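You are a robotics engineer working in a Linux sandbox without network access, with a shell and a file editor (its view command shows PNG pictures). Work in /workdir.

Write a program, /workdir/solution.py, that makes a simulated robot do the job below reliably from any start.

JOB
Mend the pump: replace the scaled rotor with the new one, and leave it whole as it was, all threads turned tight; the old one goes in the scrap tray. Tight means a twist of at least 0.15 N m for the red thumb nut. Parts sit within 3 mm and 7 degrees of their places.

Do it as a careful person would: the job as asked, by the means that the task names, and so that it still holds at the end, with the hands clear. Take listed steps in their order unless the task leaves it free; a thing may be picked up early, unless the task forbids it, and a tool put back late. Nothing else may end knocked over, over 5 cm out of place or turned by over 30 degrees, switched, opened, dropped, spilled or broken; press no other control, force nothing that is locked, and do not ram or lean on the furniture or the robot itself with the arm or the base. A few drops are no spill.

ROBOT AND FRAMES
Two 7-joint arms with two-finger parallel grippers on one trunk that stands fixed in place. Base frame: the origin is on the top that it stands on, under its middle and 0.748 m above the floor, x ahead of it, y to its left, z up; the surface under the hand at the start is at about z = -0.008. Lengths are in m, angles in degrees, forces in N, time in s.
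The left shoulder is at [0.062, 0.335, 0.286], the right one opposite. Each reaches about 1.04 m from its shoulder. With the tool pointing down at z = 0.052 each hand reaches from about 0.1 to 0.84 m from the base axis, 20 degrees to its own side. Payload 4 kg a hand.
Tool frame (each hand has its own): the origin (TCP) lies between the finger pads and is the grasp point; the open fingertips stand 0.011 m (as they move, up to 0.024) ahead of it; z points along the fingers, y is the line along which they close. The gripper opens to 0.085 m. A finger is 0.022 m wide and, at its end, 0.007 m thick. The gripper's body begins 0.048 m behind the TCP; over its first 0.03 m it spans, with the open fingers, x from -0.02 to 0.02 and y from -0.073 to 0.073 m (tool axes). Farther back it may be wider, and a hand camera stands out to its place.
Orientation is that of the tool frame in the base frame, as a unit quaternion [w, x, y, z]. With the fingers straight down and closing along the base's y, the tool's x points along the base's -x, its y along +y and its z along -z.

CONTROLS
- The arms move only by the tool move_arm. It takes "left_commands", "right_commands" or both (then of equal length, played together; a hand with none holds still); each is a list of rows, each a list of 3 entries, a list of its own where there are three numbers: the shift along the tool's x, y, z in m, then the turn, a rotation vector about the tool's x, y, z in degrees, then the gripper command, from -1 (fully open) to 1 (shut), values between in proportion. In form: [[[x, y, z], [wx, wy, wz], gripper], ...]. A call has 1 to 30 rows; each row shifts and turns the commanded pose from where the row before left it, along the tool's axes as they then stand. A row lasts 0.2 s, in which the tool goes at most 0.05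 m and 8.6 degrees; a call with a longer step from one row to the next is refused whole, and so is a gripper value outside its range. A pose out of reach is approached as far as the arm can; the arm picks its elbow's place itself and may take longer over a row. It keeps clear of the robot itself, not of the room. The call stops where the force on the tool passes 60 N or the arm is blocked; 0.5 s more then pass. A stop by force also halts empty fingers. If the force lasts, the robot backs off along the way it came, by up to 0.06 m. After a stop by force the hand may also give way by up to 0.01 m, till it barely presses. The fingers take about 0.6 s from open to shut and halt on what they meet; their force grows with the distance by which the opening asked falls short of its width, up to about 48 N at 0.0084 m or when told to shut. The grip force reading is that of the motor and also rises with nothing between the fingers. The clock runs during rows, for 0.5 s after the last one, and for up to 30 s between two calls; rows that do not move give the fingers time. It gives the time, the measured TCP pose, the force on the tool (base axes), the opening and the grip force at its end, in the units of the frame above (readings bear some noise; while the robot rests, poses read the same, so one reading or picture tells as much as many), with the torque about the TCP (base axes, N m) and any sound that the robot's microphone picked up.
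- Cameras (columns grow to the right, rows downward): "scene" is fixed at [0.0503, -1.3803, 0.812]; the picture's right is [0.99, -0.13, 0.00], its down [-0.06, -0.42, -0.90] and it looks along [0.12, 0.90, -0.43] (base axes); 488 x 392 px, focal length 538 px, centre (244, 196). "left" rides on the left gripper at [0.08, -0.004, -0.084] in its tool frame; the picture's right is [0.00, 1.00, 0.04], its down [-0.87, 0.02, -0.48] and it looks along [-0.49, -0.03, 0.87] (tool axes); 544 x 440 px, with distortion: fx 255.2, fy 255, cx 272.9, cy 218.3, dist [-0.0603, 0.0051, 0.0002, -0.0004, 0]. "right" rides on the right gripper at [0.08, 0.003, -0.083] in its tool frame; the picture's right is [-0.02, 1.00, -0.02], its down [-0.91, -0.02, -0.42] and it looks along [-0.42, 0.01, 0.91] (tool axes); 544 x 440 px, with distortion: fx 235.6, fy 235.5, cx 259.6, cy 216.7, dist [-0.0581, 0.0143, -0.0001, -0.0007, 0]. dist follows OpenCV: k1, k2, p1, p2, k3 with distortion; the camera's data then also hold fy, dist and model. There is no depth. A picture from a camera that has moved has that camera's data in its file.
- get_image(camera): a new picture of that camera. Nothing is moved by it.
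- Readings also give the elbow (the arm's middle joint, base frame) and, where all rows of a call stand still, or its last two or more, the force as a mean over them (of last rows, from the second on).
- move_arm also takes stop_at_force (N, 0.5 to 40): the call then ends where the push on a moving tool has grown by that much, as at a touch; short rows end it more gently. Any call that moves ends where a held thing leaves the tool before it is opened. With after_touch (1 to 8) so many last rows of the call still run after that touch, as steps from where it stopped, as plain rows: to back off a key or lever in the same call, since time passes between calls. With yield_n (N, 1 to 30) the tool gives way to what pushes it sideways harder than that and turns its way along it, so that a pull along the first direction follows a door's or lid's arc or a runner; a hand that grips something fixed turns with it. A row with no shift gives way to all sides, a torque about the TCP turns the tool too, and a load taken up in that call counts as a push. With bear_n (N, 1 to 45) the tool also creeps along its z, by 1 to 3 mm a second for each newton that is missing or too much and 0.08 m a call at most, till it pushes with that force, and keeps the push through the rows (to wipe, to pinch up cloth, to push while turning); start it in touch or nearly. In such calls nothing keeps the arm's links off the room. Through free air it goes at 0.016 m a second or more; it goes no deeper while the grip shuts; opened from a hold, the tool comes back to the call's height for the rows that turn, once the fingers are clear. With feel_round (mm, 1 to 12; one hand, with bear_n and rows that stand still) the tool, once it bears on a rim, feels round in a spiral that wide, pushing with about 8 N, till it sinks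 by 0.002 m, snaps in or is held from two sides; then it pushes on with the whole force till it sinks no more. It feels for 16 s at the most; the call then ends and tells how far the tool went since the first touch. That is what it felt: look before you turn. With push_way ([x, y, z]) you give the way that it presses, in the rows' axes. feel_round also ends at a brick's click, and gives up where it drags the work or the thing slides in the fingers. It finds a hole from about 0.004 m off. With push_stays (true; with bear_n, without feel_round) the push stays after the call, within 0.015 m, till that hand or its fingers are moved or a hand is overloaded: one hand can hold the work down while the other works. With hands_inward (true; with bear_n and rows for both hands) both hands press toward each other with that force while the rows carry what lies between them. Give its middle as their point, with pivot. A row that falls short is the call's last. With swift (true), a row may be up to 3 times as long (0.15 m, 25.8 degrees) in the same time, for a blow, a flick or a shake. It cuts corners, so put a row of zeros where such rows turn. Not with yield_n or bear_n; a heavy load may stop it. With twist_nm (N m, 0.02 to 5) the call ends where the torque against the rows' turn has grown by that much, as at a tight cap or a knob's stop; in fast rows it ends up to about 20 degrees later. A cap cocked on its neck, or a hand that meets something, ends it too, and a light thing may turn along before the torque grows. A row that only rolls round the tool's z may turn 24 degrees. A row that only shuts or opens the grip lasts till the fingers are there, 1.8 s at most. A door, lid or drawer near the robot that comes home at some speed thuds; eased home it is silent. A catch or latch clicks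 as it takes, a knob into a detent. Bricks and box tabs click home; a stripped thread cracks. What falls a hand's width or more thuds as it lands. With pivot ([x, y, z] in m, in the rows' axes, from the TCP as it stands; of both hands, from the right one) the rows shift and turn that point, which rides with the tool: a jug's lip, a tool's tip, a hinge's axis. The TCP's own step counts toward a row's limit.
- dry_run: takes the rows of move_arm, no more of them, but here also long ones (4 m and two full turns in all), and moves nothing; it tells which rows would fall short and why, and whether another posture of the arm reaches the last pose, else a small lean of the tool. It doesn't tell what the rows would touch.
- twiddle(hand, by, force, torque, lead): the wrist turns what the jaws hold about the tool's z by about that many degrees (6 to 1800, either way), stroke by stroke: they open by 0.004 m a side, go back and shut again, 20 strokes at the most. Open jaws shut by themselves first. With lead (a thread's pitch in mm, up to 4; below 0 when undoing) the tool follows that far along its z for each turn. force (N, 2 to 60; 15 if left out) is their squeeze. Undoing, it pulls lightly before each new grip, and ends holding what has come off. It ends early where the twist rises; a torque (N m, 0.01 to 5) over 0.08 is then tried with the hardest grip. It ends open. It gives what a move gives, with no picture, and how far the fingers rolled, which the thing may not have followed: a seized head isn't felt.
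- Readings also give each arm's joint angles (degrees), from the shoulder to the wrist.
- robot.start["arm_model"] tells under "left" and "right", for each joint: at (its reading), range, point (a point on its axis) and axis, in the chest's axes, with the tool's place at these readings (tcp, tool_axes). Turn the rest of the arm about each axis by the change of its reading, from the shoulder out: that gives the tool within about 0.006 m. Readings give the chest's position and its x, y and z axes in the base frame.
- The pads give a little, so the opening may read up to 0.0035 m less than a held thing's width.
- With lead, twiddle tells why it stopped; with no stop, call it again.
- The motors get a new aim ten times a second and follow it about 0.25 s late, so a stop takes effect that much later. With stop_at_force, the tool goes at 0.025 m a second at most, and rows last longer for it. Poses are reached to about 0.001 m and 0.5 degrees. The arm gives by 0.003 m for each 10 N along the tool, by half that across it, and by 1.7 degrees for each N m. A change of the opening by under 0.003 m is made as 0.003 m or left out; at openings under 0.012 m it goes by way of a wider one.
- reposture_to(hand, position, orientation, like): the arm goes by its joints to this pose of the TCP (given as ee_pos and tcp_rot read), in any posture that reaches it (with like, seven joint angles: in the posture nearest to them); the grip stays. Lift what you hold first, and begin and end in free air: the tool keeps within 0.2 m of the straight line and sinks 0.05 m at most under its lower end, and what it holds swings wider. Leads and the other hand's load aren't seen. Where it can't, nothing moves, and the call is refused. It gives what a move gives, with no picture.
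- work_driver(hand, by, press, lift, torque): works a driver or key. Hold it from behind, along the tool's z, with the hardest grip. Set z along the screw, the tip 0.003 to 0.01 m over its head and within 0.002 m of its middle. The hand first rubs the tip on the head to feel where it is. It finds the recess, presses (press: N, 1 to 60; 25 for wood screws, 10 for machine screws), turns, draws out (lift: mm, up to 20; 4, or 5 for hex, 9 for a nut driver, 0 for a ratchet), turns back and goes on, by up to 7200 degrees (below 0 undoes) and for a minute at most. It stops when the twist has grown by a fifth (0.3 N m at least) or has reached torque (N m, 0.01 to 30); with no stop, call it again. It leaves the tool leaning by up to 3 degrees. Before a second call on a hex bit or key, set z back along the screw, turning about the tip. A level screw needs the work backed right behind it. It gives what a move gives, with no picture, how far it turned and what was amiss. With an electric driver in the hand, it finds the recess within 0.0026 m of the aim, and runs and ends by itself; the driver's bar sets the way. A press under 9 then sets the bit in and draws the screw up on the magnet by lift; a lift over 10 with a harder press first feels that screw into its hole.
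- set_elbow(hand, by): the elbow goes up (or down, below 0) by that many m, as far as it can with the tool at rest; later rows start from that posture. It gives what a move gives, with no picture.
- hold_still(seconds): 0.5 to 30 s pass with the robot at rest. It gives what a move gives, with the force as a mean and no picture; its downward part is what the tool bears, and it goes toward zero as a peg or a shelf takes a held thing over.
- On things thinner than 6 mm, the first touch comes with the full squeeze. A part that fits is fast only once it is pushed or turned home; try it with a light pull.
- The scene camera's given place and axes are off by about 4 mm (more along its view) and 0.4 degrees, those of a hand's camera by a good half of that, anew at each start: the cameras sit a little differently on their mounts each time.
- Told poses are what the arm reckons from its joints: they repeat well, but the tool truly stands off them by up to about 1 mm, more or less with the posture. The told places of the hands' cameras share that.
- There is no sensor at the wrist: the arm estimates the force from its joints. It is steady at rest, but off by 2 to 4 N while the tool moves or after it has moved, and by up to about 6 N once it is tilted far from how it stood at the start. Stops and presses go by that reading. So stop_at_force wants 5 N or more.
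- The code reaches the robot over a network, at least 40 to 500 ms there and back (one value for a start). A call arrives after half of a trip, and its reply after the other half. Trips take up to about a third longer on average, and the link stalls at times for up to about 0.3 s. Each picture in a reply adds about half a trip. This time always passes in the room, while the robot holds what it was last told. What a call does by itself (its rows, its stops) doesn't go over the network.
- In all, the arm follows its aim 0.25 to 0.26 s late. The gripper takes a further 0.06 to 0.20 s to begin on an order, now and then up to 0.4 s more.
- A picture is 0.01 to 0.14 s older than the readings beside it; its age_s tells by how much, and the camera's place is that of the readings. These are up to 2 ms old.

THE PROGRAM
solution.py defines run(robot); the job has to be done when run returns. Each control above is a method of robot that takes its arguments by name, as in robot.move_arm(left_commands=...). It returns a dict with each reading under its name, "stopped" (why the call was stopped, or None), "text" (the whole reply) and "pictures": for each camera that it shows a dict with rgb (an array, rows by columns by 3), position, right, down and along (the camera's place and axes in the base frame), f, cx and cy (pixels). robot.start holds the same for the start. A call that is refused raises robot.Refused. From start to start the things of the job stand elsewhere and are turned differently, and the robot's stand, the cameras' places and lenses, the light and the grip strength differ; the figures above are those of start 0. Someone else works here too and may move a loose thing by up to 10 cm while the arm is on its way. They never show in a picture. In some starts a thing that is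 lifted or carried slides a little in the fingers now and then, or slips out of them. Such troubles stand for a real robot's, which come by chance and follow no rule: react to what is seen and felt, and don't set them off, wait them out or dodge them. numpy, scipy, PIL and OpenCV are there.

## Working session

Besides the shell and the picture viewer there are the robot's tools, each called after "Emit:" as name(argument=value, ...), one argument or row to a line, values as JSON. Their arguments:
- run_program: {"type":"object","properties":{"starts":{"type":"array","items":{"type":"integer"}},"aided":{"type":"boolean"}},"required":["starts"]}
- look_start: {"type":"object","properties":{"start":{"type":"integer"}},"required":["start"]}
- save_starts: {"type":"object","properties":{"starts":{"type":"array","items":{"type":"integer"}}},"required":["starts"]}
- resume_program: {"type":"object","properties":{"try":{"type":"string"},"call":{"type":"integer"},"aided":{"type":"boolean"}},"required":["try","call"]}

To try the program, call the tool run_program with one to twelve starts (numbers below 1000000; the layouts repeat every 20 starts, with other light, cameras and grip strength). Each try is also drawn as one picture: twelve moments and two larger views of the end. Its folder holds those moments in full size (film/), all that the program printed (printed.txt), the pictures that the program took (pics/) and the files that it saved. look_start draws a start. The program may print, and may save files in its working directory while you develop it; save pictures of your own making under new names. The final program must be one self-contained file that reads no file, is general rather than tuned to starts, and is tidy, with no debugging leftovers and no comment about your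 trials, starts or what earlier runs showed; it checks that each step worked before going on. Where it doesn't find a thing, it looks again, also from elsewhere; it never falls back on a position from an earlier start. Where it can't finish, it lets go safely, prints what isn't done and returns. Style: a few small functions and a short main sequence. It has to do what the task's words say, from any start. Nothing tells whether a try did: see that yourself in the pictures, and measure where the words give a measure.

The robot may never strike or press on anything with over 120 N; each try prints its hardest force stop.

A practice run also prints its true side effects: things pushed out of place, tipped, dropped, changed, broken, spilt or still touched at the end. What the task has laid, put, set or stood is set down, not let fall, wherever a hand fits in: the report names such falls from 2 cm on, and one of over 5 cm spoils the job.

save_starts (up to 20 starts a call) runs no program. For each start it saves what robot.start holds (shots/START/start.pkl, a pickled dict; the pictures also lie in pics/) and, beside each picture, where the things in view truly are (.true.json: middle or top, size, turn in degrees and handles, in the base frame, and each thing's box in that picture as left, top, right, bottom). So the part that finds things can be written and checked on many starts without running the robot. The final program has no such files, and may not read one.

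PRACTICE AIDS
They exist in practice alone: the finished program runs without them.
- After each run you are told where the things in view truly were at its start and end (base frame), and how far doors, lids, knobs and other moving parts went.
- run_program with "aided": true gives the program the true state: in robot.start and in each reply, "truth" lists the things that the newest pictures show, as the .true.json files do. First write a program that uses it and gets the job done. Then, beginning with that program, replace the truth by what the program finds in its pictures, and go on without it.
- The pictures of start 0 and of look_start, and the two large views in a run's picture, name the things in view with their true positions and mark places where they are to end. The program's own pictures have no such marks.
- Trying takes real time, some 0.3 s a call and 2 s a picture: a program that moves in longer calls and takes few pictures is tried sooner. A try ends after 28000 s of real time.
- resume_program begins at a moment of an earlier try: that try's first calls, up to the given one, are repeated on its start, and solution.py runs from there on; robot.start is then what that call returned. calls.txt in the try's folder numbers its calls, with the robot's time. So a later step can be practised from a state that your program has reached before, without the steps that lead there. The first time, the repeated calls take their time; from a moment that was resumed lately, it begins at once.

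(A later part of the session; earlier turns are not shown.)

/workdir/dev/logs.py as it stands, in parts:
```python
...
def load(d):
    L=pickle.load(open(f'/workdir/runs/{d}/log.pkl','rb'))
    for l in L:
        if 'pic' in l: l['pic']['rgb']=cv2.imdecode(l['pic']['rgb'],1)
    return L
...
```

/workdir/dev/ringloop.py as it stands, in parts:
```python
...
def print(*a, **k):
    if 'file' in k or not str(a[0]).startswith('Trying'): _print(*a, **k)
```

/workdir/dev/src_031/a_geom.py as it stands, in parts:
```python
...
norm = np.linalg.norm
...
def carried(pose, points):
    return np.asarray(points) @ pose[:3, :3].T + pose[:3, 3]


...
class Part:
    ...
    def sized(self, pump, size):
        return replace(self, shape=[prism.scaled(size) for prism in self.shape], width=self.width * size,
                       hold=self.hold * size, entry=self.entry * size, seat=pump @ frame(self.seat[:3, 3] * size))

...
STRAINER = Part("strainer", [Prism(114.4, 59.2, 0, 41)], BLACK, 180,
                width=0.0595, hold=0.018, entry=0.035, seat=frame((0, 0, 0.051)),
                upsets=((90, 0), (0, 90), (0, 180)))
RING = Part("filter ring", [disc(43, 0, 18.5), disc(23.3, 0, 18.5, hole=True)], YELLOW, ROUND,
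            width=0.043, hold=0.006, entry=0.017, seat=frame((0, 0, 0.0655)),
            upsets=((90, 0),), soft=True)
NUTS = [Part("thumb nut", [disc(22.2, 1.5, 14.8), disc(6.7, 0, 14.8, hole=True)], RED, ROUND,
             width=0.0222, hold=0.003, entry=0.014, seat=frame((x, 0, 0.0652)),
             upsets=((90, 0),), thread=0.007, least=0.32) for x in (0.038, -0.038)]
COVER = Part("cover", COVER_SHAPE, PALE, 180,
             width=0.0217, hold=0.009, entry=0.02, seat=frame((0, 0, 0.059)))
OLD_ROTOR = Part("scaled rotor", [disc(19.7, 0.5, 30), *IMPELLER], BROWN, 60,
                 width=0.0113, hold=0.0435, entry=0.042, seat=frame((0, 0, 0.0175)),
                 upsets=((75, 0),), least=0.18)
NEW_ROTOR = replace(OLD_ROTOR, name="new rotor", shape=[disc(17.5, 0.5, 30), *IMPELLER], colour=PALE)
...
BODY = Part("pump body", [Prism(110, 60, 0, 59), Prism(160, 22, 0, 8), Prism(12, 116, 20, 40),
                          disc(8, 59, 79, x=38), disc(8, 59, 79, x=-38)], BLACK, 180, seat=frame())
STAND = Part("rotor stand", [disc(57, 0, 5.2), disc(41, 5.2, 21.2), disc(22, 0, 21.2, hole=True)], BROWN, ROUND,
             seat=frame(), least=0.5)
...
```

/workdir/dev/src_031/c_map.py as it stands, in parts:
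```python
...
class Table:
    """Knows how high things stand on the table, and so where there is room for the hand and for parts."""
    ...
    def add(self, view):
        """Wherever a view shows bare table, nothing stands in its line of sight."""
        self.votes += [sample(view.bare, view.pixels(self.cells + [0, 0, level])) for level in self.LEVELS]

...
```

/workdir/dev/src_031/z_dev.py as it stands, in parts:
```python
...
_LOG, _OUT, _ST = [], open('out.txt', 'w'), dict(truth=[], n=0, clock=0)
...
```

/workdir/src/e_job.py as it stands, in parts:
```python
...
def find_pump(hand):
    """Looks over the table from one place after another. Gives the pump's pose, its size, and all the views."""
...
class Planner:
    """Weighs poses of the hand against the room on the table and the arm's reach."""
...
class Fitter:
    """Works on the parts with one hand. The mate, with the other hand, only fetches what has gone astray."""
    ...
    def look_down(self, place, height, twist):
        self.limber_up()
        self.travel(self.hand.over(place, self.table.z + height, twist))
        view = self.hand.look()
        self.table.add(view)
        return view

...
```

View /workdir/pics/ring_111.png

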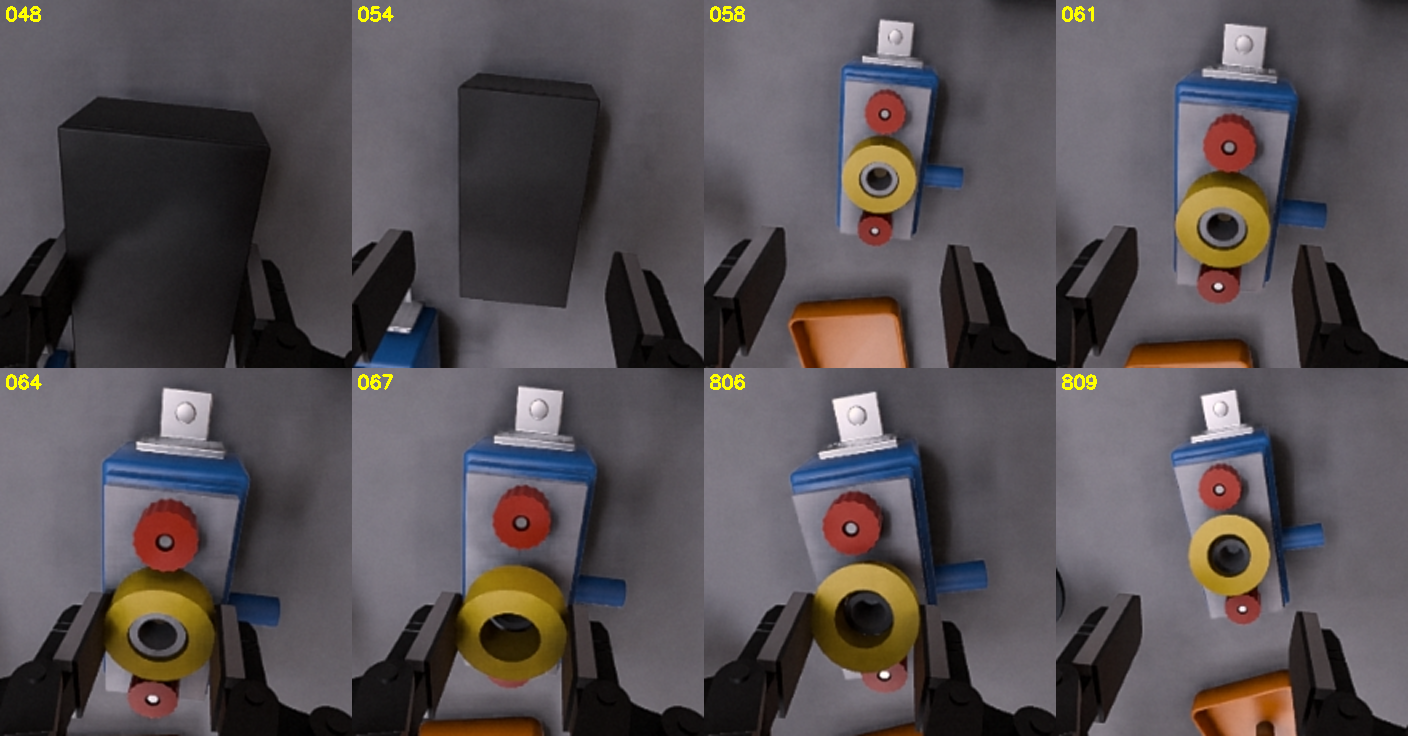

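```bash
cd /workdir && wc -l src/*.py && cat dev/build.py && sed -n 165,224p solution.py && sed -n 935,1168p solution.py
```

```text
  296 src/a_geom.py
  179 src/b_view.py
  107 src/c_map.py
  150 src/d_hand.py
  583 src/e_job.py
   44 src/z_dev.py
 1359 total
import glob,sys,re
final=len(sys.argv)>1 and sys.argv[1]=='final'
s=''.join(open(f).read() for f in sorted(glob.glob('/workdir/src/[a-y]_*.py')))
if final: s=''.join(l for l in s.splitlines(True) if not re.match(r'\s*note\(',l))
else: s+=open('/workdir/src/z_dev.py').read()+''.join(open(f).read() for f in sys.argv[1:])
compile(s,'s','exec'); open('/workdir/solution.py','w').write(s); print(len(s.splitlines()),'lines')
    links = [Prism(30, 36, -70, tip - 36, y=side * (half + 19)) for side in (-1, 1)]
    return pads + links + [Prism(50, 146, -90, -50)]


# ---------------------------------------------------------------- the things of the job

def grasp(height, width, depth, lean=0, roll=0, axes=np.eye(4)):
    """A tool pose in a part's axes, with the fingertips that deep past a point of its axis, and the width there."""
    return axes @ pointing_down((0, 0, height), 0, lean) @ frame((0, 0, depth - fingertip(width)), roll), width


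@dataclass(eq=False)
class Part:
    """Lengths are those of a pump of nominal size; colours are ranges of hue, saturation and brightness."""
    name: str
    shape: list
    colour: tuple
    symmetry: int              # it looks the same when turned by this angle
    width: float = 0.0         # where the fingers take it
    hold: float = 0.0          # height of the fingertips above its foot
    entry: float = 0.0         # how far it slides down into its seat
    thread: float = 0.0        # how far it is screwed down after that
    seat: np.ndarray = None    # where it belongs
    pose: np.ndarray = None    # where it was last seen
    upsets: tuple = ()         # pitch and roll of the ways it may fall over, the nearest to standing first
    lost: bool = False         # it is not expected to be there
    strayed: bool = False      # it had to be searched for, and may be upside down
    least: float = 0.40        # the likeness at which it counts as found
    soft: bool = False         # it gives in the grip, so the opening does not tell whether it is held

    def sized(self, pump, size):
        return replace(self, shape=[prism.scaled(size) for prism in self.shape], width=self.width * size,
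                       hold=self.hold * size, entry=self.entry * size, seat=pump @ frame(self.seat[:3, 3] * size))

    @property
    def squeeze(self):
        """By how much the jaws aim under its width."""
        return 0.006 if self.soft else 0.010

    @property
    def seated(self):
        return (self.seat is not None and tilt(self.pose) < 4
                and (np.abs(self.pose - self.seat)[:3, 3] < [0.004, 0.004, 0.004 + self.thread]).all())

    @property
    def centre(self):
        return np.array([0, 0, outline(self.shape)[:, 2].max() / 2])

    @property
    def spins(self):
        """The turns about its axis that make no difference to the hand."""
        return np.array([frame(yaw=yaw) for yaw in range(0, 360, self.symmetry)])

    def resting(self, pitch, roll):
        pose = frame(pitch=pitch, roll=roll) @ frame(-self.centre)
        return raised(pose, -carried(pose, outline(self.shape))[:, 2].min())

    @property
    def rests(self):
        """The poses in which it can stand or lie at the origin."""
        """Goes up, across above everything, and down to the goal."""
        hand = self.hand
        if norm((goal - hand.pose)[:2, 3]) > 0.008 or norm(turn_vector(inv(goal) @ hand.pose)) > 10:
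            clear = 0.1 + (np.abs(carried(hand.held, outline(hand.load.shape))[:, 2]).max() if hand.load else 0.03)
            self.rise(clear)
            hand.go(*self.planner.way(at_height(goal, max(self.table.z + clear, goal[2, 3]))))
        if distance(goal, hand.pose) > 0.002:
            hand.go(goal, pace=0.02)

    def limber_up(self):
        if self.hand.contorted:
            with suppress(Blocked):
                self.hand.park()

    def look_down(self, place, height, twist):
        self.limber_up()
        self.travel(self.hand.over(place, self.table.z + height, twist))
        view = self.hand.look()
        self.table.add(view)
        return view

    def sees(self, part, view, lifts=(0,)):
        """Whether the view shows the part about where it was, or that much higher. Notes its exact pose if so."""
        slack = (0.0007, 0.0007, 0.002, 0, 0, 0, 0) if part.seated and part.thread else (0.002, 0.002, 0, 0, 0, 4, 0)
        yaws = (0, 20, -20) if part.symmetry == 60 and not part.upset else (0,)
        starts = [part.pose @ frame((0, 0, lift), yaw) for lift in lifts for yaw in yaws]
        score, pose = best_fit(part, starts, view, slack, 0.3 if part.seated else 0.7)
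        if score < 0.7 * part.least:
            return False
        part.pose, part.lost = pose, False
        return True

    def find(self, part):
        """Looks for a part where it was, then in and on its seat, and then searches for it."""
        last = part.pose
        if not part.lost and self.sees(part, self.look_down(last[:3, 3], 0.17, 0)):
            return
        if part.soft or (part.seat is not None and norm((last - part.seat)[:2, 3]) < 0.06):
            part.pose = part.seat
            if self.sees(part, self.look_down(part.seat[:3, 3], 0.17, 0), (0, part.thread, part.entry)):
                return
        part.pose = last
        self.search(part, last[:2, 3])

    def sightings(self, part, near):
        """Yields what looks like the part: near a place and the pump, also on top of things, and then anywhere."""
        step = 0.0025 if part.symmetry < 180 else 0.004
        places = [near, self.planner.pump[:2, 3], *np.multiply(SEARCH_PLACES, [1, self.hand.mirror])]
        for number, place in enumerate(places):
            views = [self.look_down(place, 0.25, twist) for twist in (-135, -45, 45, 135)]
            yield from locate(part, views, self.table.open_cells(self.hand.pose[:3, 3], 0.36, step), part.rests)
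            if number < 2:
                yield from locate(part, views, self.table.open_cells(place, 0.14, step), [], part.perches)

    def search(self, part, near):
        """Inspects one sighting after another, but for those of other parts. Seated ones may lie inside this one."""
        wrong = [carried(other.pose, other.centre) for other in self.table.others(part)
                 if other.width > (part.width / 1.5 if other.seated else 0)]
        part.strayed = True
        for _, pose in self.sightings(part, near):
            place = carried(pose, part.centre)
            if all(norm(place - other) > 0.014 for other in wrong):
                with suppress(Blocked):
                    if self.inspect(part, pose):
                        return
                wrong.append(place)
        raise Astray(f"the {part.name} was not found")

    def inspect(self, part, pose):
        """Whether close views from three sides show the part about there. Notes its exact pose if so."""
        place = carried(pose, part.centre)
        views = [self.look_down(place, place[2] - self.table.z + 0.14, twist) for twist in (90, 0, -90)]
        sighted = inv(frame((*place[:2], self.table.z))) @ pose
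        found = locate(part, views, self.table.open_cells(place, 0.024, 0.002), part.rests, [sighted, *part.perches])
        score, pose = next(iter(found), (0, pose))
        if score < part.least or self.table.shows_stand(carried(pose, part.centre), views, score):
            return False
        part.pose, part.lost = pose, False
        return True

    def reach_for(self, part, pose, width):
        """Brings the open fingers round the part, watching on the way that it stays where it was."""
        hand, planned = self.hand, part.pose
        self.limber_up()
        hand.opening, self.goal = min(FULL_GAP, width + FINGER_ROOM), part.pose @ pose
        for height in 0.075, 0.028:
            self.travel(raised(part.pose @ pose, height))
            if not self.sees(part, hand.look()) or norm((part.pose - planned) * [0.03, 0.03, 0.03, 1]) > 0.008:
                raise Trouble(f"the {part.name} is not where it was")
        if hand.lower(raised(part.pose @ pose, 0.02), part.pose @ pose, force=8):
            raise Blocked(f"the fingers met something beside the {part.name}")

    def grip(self, part, width):
        hand = self.hand
        hand.jaws(max(0.0, width - part.squeeze))
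        if not -0.0045 - part.soft * part.squeeze < hand.gap - width < 0.0045:
            hand.jaws(width + FINGER_ROOM)
            raise Trouble(f"the fingers missed the {part.name}")
        hand.load, hand.held = part, inv(hand.pose) @ part.pose

    def sees_load(self, slack=(0.0007, 0.0005, 0.003, 0, 1, 1, 0), slides=(0, -0.005, 0.005, -0.01, 0.01, 0.015, 0.02)):
        """Whether the load shows between the fingers, if slid by that much. Notes how it lies there if so."""
        hand, part = self.hand, self.hand.load
        starts = [raised(hand.pose @ hand.held, slide) for slide in slides]
        if part.symmetry == 180:
            starts += [starts[0] @ frame(yaw=yaw) for yaw in (4, -4, 8, -8)]
        score, pose = best_fit(part, starts, hand.look(), slack, 0.8)
        if score < 0.4 * part.least:
            return False
        hand.held = inv(hand.pose) @ pose
        return True

    def take(self, part, pose, width):
        hand = self.hand
        self.reach_for(part, pose, width)
        self.grip(part, width)
        self.sees_load((0.001, 0.001, 0, 0, 0, 2, 0), (0,))
        if part.seated and part.thread:
            unscrew(hand, part)
        lift = part.entry if part.seated else 0.012
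        hand.go(raised(hand.pose, lift), pace=0.005)
        seen = part.soft and self.sees_load(slides=(0, -lift / 2, -lift))
        if seen and distance(hand.pose @ hand.held, part.pose) < 0.005:
            hand.load = None
            hand.jaws(width + FINGER_ROOM)
            raise Blocked(f"the {part.name} did not come along")

    def settle(self, target, entry):
        """Lowers the load till it bears, feeling for the way in if need be. Tells whether it got down to the target."""
        hand, goal = self.hand, target @ inv(self.hand.held)
        touched = (hand.lower(raised(goal, entry + 0.006))
                   or hand.lower(raised(goal, entry + 0.002), raised(goal, -0.008)))
        if hand.pose[2, 3] > goal[2, 3] + 0.004:
            if entry:
                hand.play([frame()] * 5, bear_n=8, feel_round=3)
            touched = hand.lower(raised(hand.pose, 0.004), at_height(hand.pose, goal[2, 3] - 0.008), force=10)
        return touched and hand.pose[2, 3] < goal[2, 3] + (0.004 if entry else 0.007)

    def settle_soft(self, target, entry):
        """The same for a soft load, by sight, as it slides in the fingers. It enters a seat only in an eased grip."""
        hand, goal = self.hand, target @ inv(self.hand.held)
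        hand.lower(raised(goal, entry + 0.006))
        if entry:
            hand.lower(raised(goal, entry))
            hand.jaws(hand.load.width - 0.0028)
        hand.lower(raised(goal, -0.004))
        return self.sees_load() and (hand.pose @ hand.held - target)[2, 3] < (0.012 if entry else 0.019)

    def put(self, target, entry=0.0):
        """Sets the load down at the target, lets go and sees that it stays there."""
        hand, part, self.goal = self.hand, self.hand.load, target @ inv(self.hand.held)
        self.travel(raised(self.goal, entry + 0.018))
        if not self.sees_load():
            raise Trouble(f"the {part.name} is not in the fingers as it was")
        if not (self.settle_soft if part.soft else self.settle)(target, entry):
            raise Blocked(f"the {part.name} did not come to rest in its place")
        part.pose, hand.load = frame((hand.pose @ hand.held - target)[:3, 3] * [1, 1, 0]) @ target, None
        hand.jaws(hand.gap + 0.016)
        hand.go(raised(hand.pose, 0.05), pace=0.015)
        if not self.sees(part, hand.look()):
            raise Trouble(f"the {part.name} did not stay in its place")

    def carry(self, part, plan, entry=0.0):
        if plan is None:
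            raise Astray(f"the arm cannot reach with the {part.name}")
        pose, width, target = plan
        if not self.hand.load:
            self.take(part, pose, width)
        self.put(target, entry)

    def free_hand(self):
        """Lifts the hand, and sets down in a free place what it still holds."""
        hand, part = self.hand, self.hand.load
        self.rise(0.15)
        if part:
            part.lost = not (self.sees_load() or hand.gap > hand.opening + 0.004)
            part.pose = hand.pose @ hand.held
            if not part.lost:
                self.carry(part, self.planner.plan_aside(part))
            hand.load = None
            self.rise(0.15)
        hand.jaws(FULL_GAP)

    def withdraw(self):
        """Leaves the hand empty and clear of everything."""
        for _ in range(self.TRIES):
            with suppress(Trouble):
                self.free_hand()
                return self.hand.park()
        print(f"The {self.hand.side} hand could not be withdrawn.")

    def fetch(self, part):
        try:
            self.find(part)
            self.set_aside(part)
        finally:
            self.withdraw()

    def recover(self, part, trouble):
        """Frees the hand and finds the part anew. Away from the seat, a pose that failed is not tried again."""
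        failed, before = [self.goal] if norm((self.goal - part.seat)[:2, 3]) > 0.01 else [], part.pose
        if isinstance(trouble, Blocked):
            self.planner.shunned += failed
        self.free_hand()
        if isinstance(trouble, Astray):
            self.hand.park()
            self.mate.fetch(part)
        self.find(part)
        if distance(before, part.pose) < 0.005:
            self.planner.shunned += failed

    def persist(self, step, part, *more):
        """Tries a step again and again where it fails."""
        self.planner.shunned.clear()
        troubles = []
        while len(troubles) < self.TRIES:
            try:
                if troubles:
                    print(f"Trying again, as {troubles[-1]}.")
                    self.recover(part, troubles[-1])
                return step(part, *more)
            except Trouble as trouble:
                troubles.append(trouble)
        raise troubles[-1]

    # ------------------------------------------------------------ the steps of the job

    def set_aside(self, part):
        """Stands the part in a free place. From one that has fallen over, that can take several grips."""
        for _ in range(3):
            self.carry(part, self.planner.plan_aside(part))
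            if not part.upset:
                return
```

```bash
cd /workdir && sed -n 300,470p solution.py; cat src/z_dev.py
```

```text
class Camera:
    """What all pictures of the hand camera share: the error of its mount and the colour of the table."""

    def __init__(self):
        self.error, self.greys = np.zeros(6), []


class View:
    """A picture of the hand camera, with the pose of the tool when it was taken."""

    def __init__(self, camera, picture, tool, gap):
        self.camera, self.tool, self.gripper = camera, tool, gripper_shape(gap)
        self.told = frame(picture["position"])
        self.told[:3, :3] = Rotation.from_matrix(np.c_[picture["right"], picture["down"], picture["along"]]).as_matrix()
        self.focal = np.array([picture["f"], picture.get("fy", picture["f"])])
        self.centre = np.array([picture["cx"], picture["cy"]])
        self.lens = picture.get("dist", np.zeros(5))
        self.rgb = cv2.GaussianBlur(np.asarray(picture["rgb"], np.float32), (0, 0), 0.8)
        self.light = cv2.GaussianBlur(np.asarray(picture["rgb"], np.float32) ** 2, (0, 0), 0.8)
        slopes = (cv2.Scharr(self.rgb, -1, 1, 0) + 1j * cv2.Scharr(self.rgb, -1, 0, 1)) / 32
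        self.busy = ndimage.gaussian_filter((np.abs(slopes) ** 2).sum(2), 0.8)
        self.grain = ndimage.gaussian_filter((slopes ** 2).sum(2), 0.8) / (self.busy + 16)
        camera.greys.append(np.median(self.rgb[:len(self.rgb) // 2], axis=(0, 1)))

    @property
    def pose(self):
        return self.told @ nudge(self.camera.error)

    @cached_property
    def bare(self):
        """The bare table: the largest smooth patch of its colour."""
        smooth = (self.busy < 4 * np.percentile(self.busy, 40) + 6) & self.coloured(GREY)
        specks = ndimage.label(~smooth)[0]
        smooth |= (np.bincount(specks.ravel()) < 12)[specks]
        patches = ndimage.label(ndimage.binary_erosion(smooth, iterations=7, border_value=1))[0]
        largest = np.bincount(patches.ravel(), minlength=2)[1:].argmax() + 1
        return ndimage.binary_dilation(patches == largest, iterations=7)

    def coloured(self, colour):
        hsv = cv2.cvtColor((self.rgb + 1) / np.median(self.camera.greys, axis=0), cv2.COLOR_RGB2HSV)
        hsv[..., 0] = wrapped(hsv[..., 0])
        return ((hsv >= colour[0]) & (hsv <= colour[1])).all(2)

    def pixels(self, points):
        """Where points show in the picture, as column + 1j * row."""
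        x, y, z = np.moveaxis(carried(inv(self.pose), points), -1, 0)
        ray = (x + 1j * y) / np.maximum(z, 1e-3)
        k1, k2, p1, p2, k3 = self.lens
        r2 = np.minimum(np.abs(ray) ** 2, 3.5)
        ray = ray * (1 + r2 * (k1 + r2 * (k2 + r2 * k3)) + 2 * (p2 * ray.real + p1 * ray.imag)) + (p2 + 1j * p1) * r2
        return ray.real * self.focal[0] + self.centre[0] + 1j * (ray.imag * self.focal[1] + self.centre[1])

    def trace(self, edges, pose):
        """The pixels of edge points and the unit steps across the edges."""
        here = self.pixels(carried(pose, edges[:, :3]))
        along = self.pixels(carried(pose, edges[:, :3] + 1e-4 * edges[:, 3:6])) - here
        return here, 1j * along / (np.abs(along) + 1e-12)

    def facing_edges(self, shape, pose):
        eye = carried(inv(pose), self.pose[:3, 3])
        edges = np.vstack([prism.edges(eye) for prism in shape if not prism.blade or tilt(pose) < 35])
        return edges[~hidden(edges[:, :3], eye, shape)]

    def visible_edges(self, shape, pose):
        edges = self.facing_edges(shape, pose)
        return edges[self.shows(carried(pose, edges[:, :3]))]

    def shows(self, points):
        """Which points lie in the picture and not behind the gripper."""
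        behind = hidden(carried(inv(self.tool), points), carried(inv(self.tool), self.pose[:3, 3]), self.gripper)
        return sample(np.ones(self.grain.shape, bool), self.pixels(points)) & ~behind

    def edges_near(self, edges, pose, reach):
        """By how many pixels the picture's edge misses each edge point, and how distinct it is (0 to 1)."""
        pixels, across = self.trace(edges, pose)
        steps = np.arange(-reach - 2, reach + 2.1, 0.5)
        line = (pixels[:, None] + across[:, None] * steps).astype(np.complex64)
        light = cv2.remap(self.light, line.real.copy(), line.imag.copy(), cv2.INTER_CUBIC, None, cv2.BORDER_REPLICATE)
        light /= np.sqrt(4 * light.mean(1, keepdims=True).clip(0) + 400)
        crest = norm(np.maximum(light[:, 3:-3] - (light[:, :-6] + light[:, 6:]) / 2, 0), axis=2)
        slope = np.where(edges[:, 6:], 2 * crest, norm(light[:, 4:-2] - light[:, 2:-4], axis=2))
        before, peak, after = slope[:, :-2], slope[:, 1:-1], slope[:, 2:]
        clear = ((peak > before) & (peak >= after)) * peak ** 2 / (peak ** 2 + 100)
        best = np.arange(len(pixels)), np.argmax(clear * np.exp(-(steps[4:-4] / reach) ** 2), axis=1)
        fine = 0.25 * (after - before)[best] / np.maximum((2 * peak - before - after)[best], 1e-3)
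        return steps[4:-4][best[1]] + np.clip(fine, -0.25, 0.25), clear[best]


def sample(image, pixels):
    """The image's values at these pixels, and zero outside it."""
    columns, rows = np.rint(pixels.real).astype(int), np.rint(pixels.imag).astype(int)
    inside = (columns >= 2) & (columns < image.shape[1] - 2) & (rows >= 2) & (rows < image.shape[0] - 2)
    return image[rows * inside, columns * inside] * inside


def fit(shape, pose, views, slack, reaches=(5, 3, 2, 1.5), camera_slack=(0,) * 6):
    """Moves a shape until its edges lie on those in the views.

    slack tells how far it may shift (m) and turn (degrees) along level axes, and by what share it may grow.
    With camera_slack the error of the camera's mount is corrected as well.
    """
    camera, slack = views[0].camera, np.r_[slack, camera_slack]
    axes, error = frame(pose[:3, 3], heading(pose)), camera.error
    moves = np.diag(slack)[slack > 0]
    amounts = np.zeros(len(moves))

    def apply(amounts):
        change = amounts @ moves
        camera.error = error + change[7:]
        return axes @ nudge(change) @ np.diag([1 + change[6]] * 3 + [1]) @ inv(axes) @ pose

    def traced(now):
        return np.hstack([view.trace(edges, now) for view, edges in seen])

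    for reach in reaches:
        now = apply(amounts)
        seen = [(view, edges) for view in views if len(edges := view.visible_edges(shape, now))]
        if not seen:
            break
        miss, clear = np.hstack([view.edges_near(edges, now, reach) for view, edges in seen])
        here, across = traced(now)
        moved = np.array([traced(apply(amounts + unit / 100))[0] for unit in np.eye(len(moves))])
        rates = ((moved - here) / across).real * 100
        step = np.zeros(len(moves))
        for _ in range(4):
            weighted = rates * clear / (1 + ((miss - step @ rates) / (0.3 * reach)) ** 2)
            step = np.linalg.solve(weighted @ rates.T + np.eye(len(moves)), weighted @ miss - amounts)
        amounts = amounts + step
    return apply(amounts)


def all_round(agreement, across):
    """The mean agreement of edge points with a picture, less what is owed to edges of one direction alone."""
    mean = agreement.mean(-1)
    return mean - np.abs((agreement * across ** 2).mean(-1) - mean * (across ** 2).mean())


def likeness(part, pose, view, shade=0.0):
    """How well the view shows the part at this pose, from 0 to 1, by its edges and, but for the shade, its colour."""
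    edges = view.visible_edges(part.shape, pose)
    if len(edges) < 8:
        return 0.0
    pixels, across = view.trace(edges, pose)
    miss, clear = view.edges_near(edges, pose, 2)
    inside = pixels.mean() + np.outer([0.5, 0.75], pixels - pixels.mean())
    hue = np.clip(2 * sample(view.coloured(part.colour), inside).mean(), shade, 1)
    agreement = (sample(view.grain, pixels) / across ** 2).real * np.exp(-miss ** 2 / 2) * (clear > 0)
    return hue * all_round(agreement, across) * len(edges) / (len(edges) + 8)


def best_fit(part, starts, view, slack, shade=0.0):
    """Fits the part from several starts, with a liking for the first. Gives the best likeness and its pose."""
    poses = [fit(part.shape, start, [view], slack) for start in starts]
    scores = [likeness(part, pose, view, shade) - 0.04 * (pose is not poses[0]) for pose in poses]
    return max(scores), poses[np.argmax(scores)]


def guesses(part, view, cells, rests):
    """The few poses, each one of the rests at one of the cells, at which the view looks most like the part."""
    middle = carried(rests[0], outline(part.shape)).mean(0) * [0, 0, 1]
    hint = ndimage.uniform_filter(1.0 * (view.coloured(part.colour) & ~view.bare), 13)
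    cells = cells[sample(hint, view.pixels(cells + middle)) > 0.15]
    cells = cells[view.shows(cells + middle)]
    tiles = np.floor(cells[:, :2] / 0.08) @ [1, 1000]
    found = []
    for tile in (cells[tiles == key] for key in np.unique(tiles)):
        scores = []
        for rest in rests:
            edges = view.facing_edges(part.shape, frame(tile.mean(0)) @ rest)[::2]
            across = view.trace(edges, frame(tile.mean(0)) @ rest)[1]

# ---- dev wrapper
import pickle, traceback, time
np.set_printoptions(suppress=True, precision=4, linewidth=250)
_LOG, _OUT, _ST = [], open('out.txt', 'w'), dict(truth=[], n=0, clock=0)
def note(*a, part=None, pose=None, **k):
    x = ''
    if part is not None:
        if _LOG: _LOG[-1].setdefault('fits', []).append((a[0], part.name, pose, [p.sizes for p in part.shape]))
        key = part.name.split()[0 if 'rotor' in part.name else -1]
        c = carried(pose, [0, 0, max(p.top for p in part.shape) / 2])
        ts = sorted([t for t in _ST['truth'] if key in t['name'] and 'centre' in t], key=lambda t: norm(t['centre'] - c))
        if ts: x = 'ERR %s yaw %.0f tilt %s' % (((c - ts[0]['centre']) * 1e3).round(1), wrapped(heading(pose) - ts[0]['yaw'], part.symmetry), ts[0]['tilt'])
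    print('#%d' % _ST['n'], *a, x, file=_OUT, flush=True)
class _Proxy:
    def __init__(s, r): s.r, s.start, s.Refused = r, r.start, r.Refused
    def __getattr__(s, name):
        def call(**k):
            r = getattr(s.r, name)(**k); _ST['n'] += 1
            if name == 'get_image': _ST['truth'] = r.get('truth') or []; _ST['pic'] = r['pictures'][k['camera']]
            elif 'clock' in r:
                _ST['clock'] = r['clock']
                S = k.get('hand') or ('left' if 'left_commands' in k else 'right')
                M = frame(r[S + '_ee_pos']); M[:3, :3] = Rotation.from_quat(np.roll(r[S + '_tcp_rot'], -1)).as_matrix()
                if r['stopped'] or S not in _ST or 'feel_round' in k or 'hand' in k or 'out of reach' in r['text']: _ST[S] = M
                else:
                    for row in k[S + '_commands']: _ST[S] = _ST[S] @ nudge(np.r_[row[0], row[1]])
                ex = [l[:230] for l in r['text'].split('\n') if l and not l.startswith(('left_', 'right_', 'chest', 'clock', 'right joints', 'left joints', 'head pan', 'stops so')) and 'mean' not in l]
                print('    .%d' % _ST['n'], r['clock'], len(k.get(S + '_commands', [])), *(['LEFT'] if S == 'left' else []), *['%s=%s' % i for i in k.items() if 'commands' not in i[0] and i[0] not in ('position', 'orientation')], np.array(r[S + '_ee_pos']), 'lag', ((M - _ST[S])[:3, 3] * 1e3).round(1), 'f', np.array(r[S + '_force']), 'tz', r[S + '_torque'][2], 'gap', r[S + '_finger_gap'], 'q', np.round(r[S + '_joint angles']).astype(int), *(['!!'] + ex if ex else []), file=_OUT, flush=True)
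            return r
        return call
_look = Hand.look
def _logged_look(h):
    v = _look(h); p = _ST['pic']
    _LOG.append(dict(side=h.side, tag=_ST['n'], pic=dict(p, rgb=cv2.imencode('.jpg', p['rgb'], [1, 97])[1]), truth=_ST['truth'], p=h.pose[:3, 3], R=h.pose[:3, :3], gap=h.gap, error=h.camera.error.copy()))
    return v
Hand.look = _logged_look
_run = run
def run(robot):
    t0 = time.process_time()
    try: _run(_Proxy(robot))
    except Exception as e: note('CRASH', traceback.format_exc()); print('CRASH', repr(e))
    finally:
        note('END clock', _ST['clock'], 'cpu', round(time.process_time() - t0), 'pics', len(_LOG)); pickle.dump(_LOG, open('log.pkl', 'wb'))
```

```bash
cd /workdir; cat src/d_hand.py; cat dev/ringloop.py dev/ringstat.sh; grep -n "note(" src/e_job.py | cut -c1-150
```

```text
# ---------------------------------------------------------------- the hand

FULL_GAP = 0.085
FINGER_ROOM = 0.018    # how much wider than a part the fingers open for it
WRIST = 0.309          # from the TCP back to the wrist's bend
PLAIN_POSTURE = [0, 10, 0, 50, 0, 90, 0]


def between(start, end, count):
    """So many evenly spaced poses, the last one at the end."""
    turn = turn_vector(inv(start) @ end)
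    return [frame((end - start)[:3, 3] * share) @ start @ nudge(np.r_[0, 0, 0, turn * share])
            for share in np.arange(1, count + 1) / count]


class Hand:
    def __init__(self, robot, side):
        self.robot, self.side, self.camera, self.opening = robot, side, Camera(), FULL_GAP
        self.shoulder = np.add(robot.start["arm_model"][side]["point"][1], robot.start["chest position"])
        self.posts = np.array([(0, 0), self.shoulder[:2] * [1, -1]])    # the trunk and the other arm's base
        self.load, self.held = None, None                                # a part, and its pose in the tool's axes
        self.mirror, self.contorted = (1 if side == "right" else -1), False
        self.read(robot.start)

    def read(self, reply):
        self.pose = frame(reply[self.side + "_ee_pos"])
        self.pose[:3, :3] = Rotation.from_quat(np.roll(reply[self.side + "_tcp_rot"], -1)).as_matrix()
        self.push, self.torque = reply[self.side + "_force"][2], reply[self.side + "_torque"][2]
        self.gap, self.text = reply[self.side + "_finger_gap"], reply["text"]
        *_, wrist_bend, wrist_roll = reply[self.side + "_joint angles"]
        self.wrist = self.mirror * wrist_roll
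        self.contorted |= wrist_bend < 0 or "out of reach" in self.text

    def order(self, control, **arguments):
        """Calls a control of the robot. Tells why the arm stopped early, if it did."""
        try:
            reply = control(**arguments)
        except self.robot.Refused as refusal:
            raise Blocked(f"a move was refused ({refusal})") from refusal
        self.read(reply)
        if "out of reach" in self.text:
            raise Blocked("a pose was out of reach")
        return reply["stopped"]

    def play(self, steps, **options):
        """Makes steps, each given in the tool's axes. Tells why the arm stopped early, if it did."""
        grip = float(np.clip(1 - 2 * self.opening / FULL_GAP, -1, 1))
        rows, owed = [], np.zeros(3)
        for step in steps:
            shift = (owed + step[:3, 3]).round(4)    # the robot takes whole tenths of a millimetre
            owed = (owed + step[:3, 3] - shift) @ step[:3, :3]
            rows.append([shift.tolist(), turn_vector(step).tolist(), grip])
        for first in range(0, len(rows), 30):
            options[self.side + "_commands"] = rows[first:first + 30]
            if stopped := self.order(self.robot.move_arm, **options):
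                return stopped
        return None

    def move(self, *goals, pace=0.04, **options):
        poses, gap = [self.pose], self.gap
        for goal in goals:
            count = max(distance(poses[-1], goal) / pace, norm(turn_vector(inv(poses[-1]) @ goal)) / 8, 0.1)
            poses += between(poses[-1], goal, int(np.ceil(count)))
        stopped = self.play([inv(a) @ b for a, b in zip(poses, poses[1:])] + [frame()] * 2, **options)
        if self.load and not self.load.soft and self.gap < gap - 0.003:
            raise Trouble(f"the {self.load.name} slipped out of the fingers")
        return stopped

    def go(self, *goals, **options):
        """A move that must not be stopped."""
        stopped = self.move(*goals, **options)
        if "left the tool" in self.text and (not self.load or self.load.soft):    # only said reliably of a firm grip
            stopped = self.move(goals[-1], **options)
        if stopped:
            raise Blocked(stopped)

    def lower(self, *goals, force=6):
        """Moves gently and tells whether the tool touched something on the way."""
        return bool(self.move(*goals, pace=0.004, stop_at_force=force)) or (self.pose - goals[-1])[2, 3] > 0.003

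    def roll(self, angle, lead=0.0, pace=11.5, rest=0, **options):
        """Rolls the tool about its own axis, going ahead by the lead for each turn."""
        count = max(1, int(np.ceil(abs(angle) / pace)))
        step = frame((0, 0, lead * angle / 360 / count), angle / count)
        return self.play([step] * count + [frame()] * rest, **options)

    def jaws(self, opening):
        self.opening = opening
        self.play([frame()])

    def park(self):
        """Lifts the hand high out of the other one's way. A contorted arm gets its plain posture back."""
        place = pointing_down(self.shoulder + [0.46, 0, 0.33], 0, -33)
        with suppress(Blocked):
            self.go(at_height(self.pose, max(0.36, self.pose[2, 3])))
            if not self.contorted:
                self.go(*self.swing(place))
        if self.contorted:
            self.order(self.robot.reposture_to, hand=self.side, position=place[:3, 3].tolist(), like=PLAIN_POSTURE,
                       orientation=np.roll(Rotation.from_matrix(place[:3, :3]).as_quat(), 1).tolist())
            self.contorted = False

    def look(self):
        return View(self.camera, self.robot.get_image(camera=self.side)["pictures"][self.side], self.pose, self.gap)

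    def outward(self, places):
        return bearing(places - self.shoulder)

    def twist(self, poses):
        """How far the wrist is rolled from its middle at these poses."""
        return wrapped(heading(poses) - self.outward(poses[..., :3, 3] - WRIST * poses[..., :3, 2]))

    def elbow_room(self, places):
        return norm(places[..., None, :2] - self.posts, axis=-1).min(-1) - 0.172

    def strain(self, poses, margin=0.0):
        """By how much the poses lie beyond the arm's reach, less a margin."""
        stretch = norm(poses[..., :3, 3] - WRIST * poses[..., :3, 2] - self.shoulder, axis=-1)
        room = self.elbow_room(poses[..., :3, 3] - WRIST / 2 * poses[..., :3, 2])
        excess = np.array([0.262 - stretch, stretch - 0.715, (np.abs(self.twist(poses)) - 150) / 1e3, -room])
        return (excess + margin).clip(0).sum(0)

    def over(self, place, z, twist):
        """A pose to look from, as nearly above the place as the arm reaches with ease."""
        spots = grid((*place[:2], z), 0.5, 0.01).reshape(-1, 3)
        reach, longest = norm((spots - self.shoulder)[:, :2], axis=1), np.interp(z, [0.15, 0.35], [0.66, 0.55])
        spots = spots[(reach > 0.26) & (reach < longest) & (self.elbow_room(spots) > 0.04)]
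        spot = spots[norm(spots[:, :2] - place[:2], axis=1).argmin()]
        return pointing_down(spot, self.outward(spot) + twist)

    def swing(self, goal, bend=0.0):
        """Poses on a way to the goal, bent sideways, along which the wrist does not roll through its stop."""
        line, start, end = goal[:3, 3] - self.pose[:3, 3], self.twist(self.pose), self.twist(goal)
        start = self.wrist + wrapped(start - self.wrist)
        turn = end - start + wrapped(heading(goal) - end - heading(self.pose) + start)
        sideways = np.cross(line, [0, 0, 1]) / (norm(line) + 1e-9) * bend
        count = int(max((norm(line) + 2 * abs(bend)) / 0.036, abs(turn) / 7.5)) + 1
        shares = np.arange(1, count + 1) / count
        leans = between(frame(-self.pose[:3, 3]) @ self.pose, frame(yaw=-turn) @ frame(-goal[:3, 3]) @ goal, count)
        return np.array([frame(self.pose[:3, 3] + line * share + sideways * np.sin(np.pi * share), turn * share) @ lean
                         for share, lean in zip(shares, leans)])


def hand_balls(gap):
    """Balls (x, y, z, radius) in the tool's axes that stand for fingers, knuckles, body, wrist and camera."""
    return np.array([(0, side * (gap / 2 + out), z, radius) for side in (-1, 1)
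                     for out, z, radius in ((0.004, 0.01, 0.012), (0.02, -0.035, 0.022))]
                    + [(0, 0, -0.1, 0.05), (0, 0, -0.2, 0.05), (0, 0, -WRIST, 0.05), (0.085, 0, -0.1, 0.04)])

def steps(fitter, things):
    strainer, ring, *nuts, cover, old, new, tray = things
    return [("strainer off", fitter.set_aside, strainer)] + [("ring off", fitter.set_aside, ring), ("ring on", fitter.put_on, ring, cover)] * 5
_print = print
def print(*a, **k):
    if 'file' in k or not str(a[0]).startswith('Trying'): _print(*a, **k)
cd /workdir; grep -H 'TROUBLE' runs/$1_*/out.txt | sed 's/runs\///; s/\/out.txt:#[0-9]* TROUBLE//' | cut -c1-90 | uniq -c
for f in runs/$1_*/out.txt; do echo -n "$(echo $f | cut -d/ -f2) "; grep 'put filter\|FELT filter' $f | sed 's/#[0-9]* \(.\).*\[\([^]]*\)\].*/\1 \2/' | awk '{printf "%s%s ",$1,$4}'; echo; done
36:    note('pump', top[:3, 3], norm(top[:, 0]), rise, hand.camera.error, np.median([likeness(HOOD, top, view) for view in near]))
111:            note('twists', np.round(twists, 2))
169:        note('plan', part.name, [(round(float(p[0]), 1), round(180 - tilt(p[1])), round(p[2] * 1e3), round(tilt(p[3]))) for p in sorted(plans, key
236:        note('sees', part.name, round(score, 2), ((pose - part.pose)[:3, 3] * 1e3).round(1), part=part, pose=pose)
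317:        note('hold', part.name, round(score, 2), ((inv(hand.pose) @ pose - hand.held)[:3, 3] * 1e3).round(1), round(tilt(pose), 1), part=part, pos
343:        note('put', hand.load.name, touched, ((hand.pose - goal)[:3, 3] * 1e3).round(1))
348:            note('FELT', hand.load.name, touched, ((hand.pose - goal)[:3, 3] * 1e3).round(1))
359:        note('put', hand.load.name, '-', ((hand.pose - goal)[:3, 3] * 1e3).round(1))
436:                note('TROUBLE', trouble)
528:        note('pressed', snapped, hand.push, ((hand.pose - home)[:3, 3] * 1e3).round(1))
583:    note('DONE' if not to_do else 'FAILED', hand.look() and '')
```

```bash
cd /workdir && cat > /tmp/r.py <<'E'
import pickle,glob,numpy as np
for d in sorted(glob.glob('runs/027_*')+glob.glob('runs/029_*')+glob.glob('runs/030_*')):
    L=pickle.load(open(d+'/log.pkl','rb')); first=None; out=[]; prev=None
    for l in L:
        t=[t for t in l['truth'] if 'ring' in t['name'].split() and 'centre' in t]
        if not t: continue
        t=t[0]; c=np.array(t['centre'])
        if first is None: first=c
        if np.linalg.norm((c-first)[:2])<0.012 and l['gap']>0.05:
            s='%.0f/%s'%((c-first)[2]*1e3,t['tilt'])
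            if s!=prev: out.append(s)
            prev=s
        else: prev=None
    print(d[5:],out)
E
python /tmp/r.py; grep -n get_image runs/031_start111/calls.txt | tail -12
```

```text
027_start2 ['0/0', '0/0']
027_start34 ['0/0', '0/0']
027_start54 ['0/0', '0/0']
027_start60 ['0/0', '0/0']
027_start61 ['0/0', '0/0']
027_start62 ['0/0', '0/0']
027_start63 ['0/0', '0/0', '0/0']
027_start65 ['0/0', '0/0']
027_start66 ['0/0', '0/0']
027_start77 ['0/0', '0/0', '0/0', '0/0']
027_start82 ['0/0', '0/0']
027_start84 ['0/0', '0/180']
029_start11 ['0/0', '0/0', '0/0', '0/0', '0/0', '0/0']
029_start13 ['0/0', '0/0', '0/0', '0/0', '0/0', '0/0']
029_start16 ['0/0', '0/0', '0/0', '0/0', '0/0', '0/0']
029_start56 ['0/0', '0/0', '0/0', '0/0', '0/0', '0/0']
029_start62 ['0/0', '0/0', '0/0', '0/0', '0/0', '0/0']
029_start65 ['0/0', '0/0', '0/0', '0/0', '0/0', '0/0']
029_start7 ['0/0', '0/0', '0/0', '0/0', '0/0', '0/0']
029_start84 ['0/0', '0/0', '0/0', '0/0', '0/0', '0/0']
030_start11 ['0/0', '0/0', '0/0', '0/0', '0/0', '0/0']
030_start16 ['0/0', '0/0', '0/0', '0/0', '0/0', '0/0']
030_start18 ['0/0', '0/0', '0/0', '0/0', '0/0', '0/0']
030_start3 ['0/0', '0/0', '0/0', '0/0', '0/0', '0/0', '0/0']
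030_start62 ['0/0', '0/0', '0/0', '0/0', '0/0', '0/0']
030_start65 ['0/0', '0/0', '0/0', '0/0', '0/0', '0/0']
030_start84 ['0/0', '0/0', '0/0', '0/0', '0/0', '0/0']
030_start9 ['0/0', '0/0', '0/0', '0/0', '0/0', '0/0']
734:734 1251.3 s get_image
737:737 1255.9 s get_image
739:739 1258.0 s get_image
743:743 1263.9 s get_image
748:748 1270.3 s get_image
751:751 1273.8 s get_image
754:754 1277.7 s get_image
756:756 1279.8 s get_image
759:759 1284.1 s get_image
764:764 1291.8 s get_image
771:771 1319.6 s get_image
779:779 1331.2 s get_image
```

```bash
cd /workdir && cat > dev/peek.py <<'E'

def survey(hand, other):
    pump, size, views = find_pump(hand)
    pickle.dump((pump, size, hand.camera.error, hand.camera.greys), open('pump.pkl', 'wb'))
    body, *fitted, new = (part.sized(pump, size) for part in (BODY, STRAINER, RING, *NUTS, COVER, OLD_ROTOR, NEW_ROTOR))
    for part in body, *fitted:
        part.pose = part.seat.copy()
    table = Table(pump[2, 3], [*hand.posts, hand.shoulder[:2]], [body, *fitted], STAND.sized(pump, size))
    for view in views:
        table.add(view)
    return Fitter(Planner(hand, hand, table, pump), Fitter(Planner(other, hand, table, pump))), fitted
def steps(fitter, things):
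    strainer, ring, *_ = things
    def peek(part):
        fitter.look_down(part.seat[:3, 3], 0.15, 0)
        print('seat', carried(part.seat, part.centre), [(t['name'], t.get('centre'), t.get('tilt')) for t in _ST['truth'] if 'ring' in t['name']])
    return [("strainer off", fitter.set_aside, strainer), ("peek", peek, ring)]
E
python dev/build.py dev/peek.py
```

```text
1376 lines
```

Emit:
resume_program(
  try="031_start111",
  call=782,
  aided=true,
)

```text
start 111: the program ran to its end; ended at 1432 s after 51 calls; force stops 0; side effects: none; picture: runs/032_start111/film.png
truly, at the start (base frame, m): 
truly, at the end (base frame, m): pump cover middle [0.204, 0.035, 0.06], turned -89.0 degrees; filter ring middle [0.204, 0.034, 0.063], turned -95.0 degrees; red thumb nut middle [0.203, 0.07, 0.062], turned 12.0 degrees; red thumb nut middle [0.205, 0.001, 0.062], turned 26.0 degrees; pump strainer middle [0.294, 0.171, 0.014], turned -89.0 degrees; scaled rotor middle [0.197, -0.181, 0.023], turned -150.0 degrees; scrap tray top [0.197, -0.183, -0.001], turned -77.0 degrees
seat [0.2044 0.0352 0.0636] [('filter ring', [0.204, 0.034, 0.063], 0)]
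```

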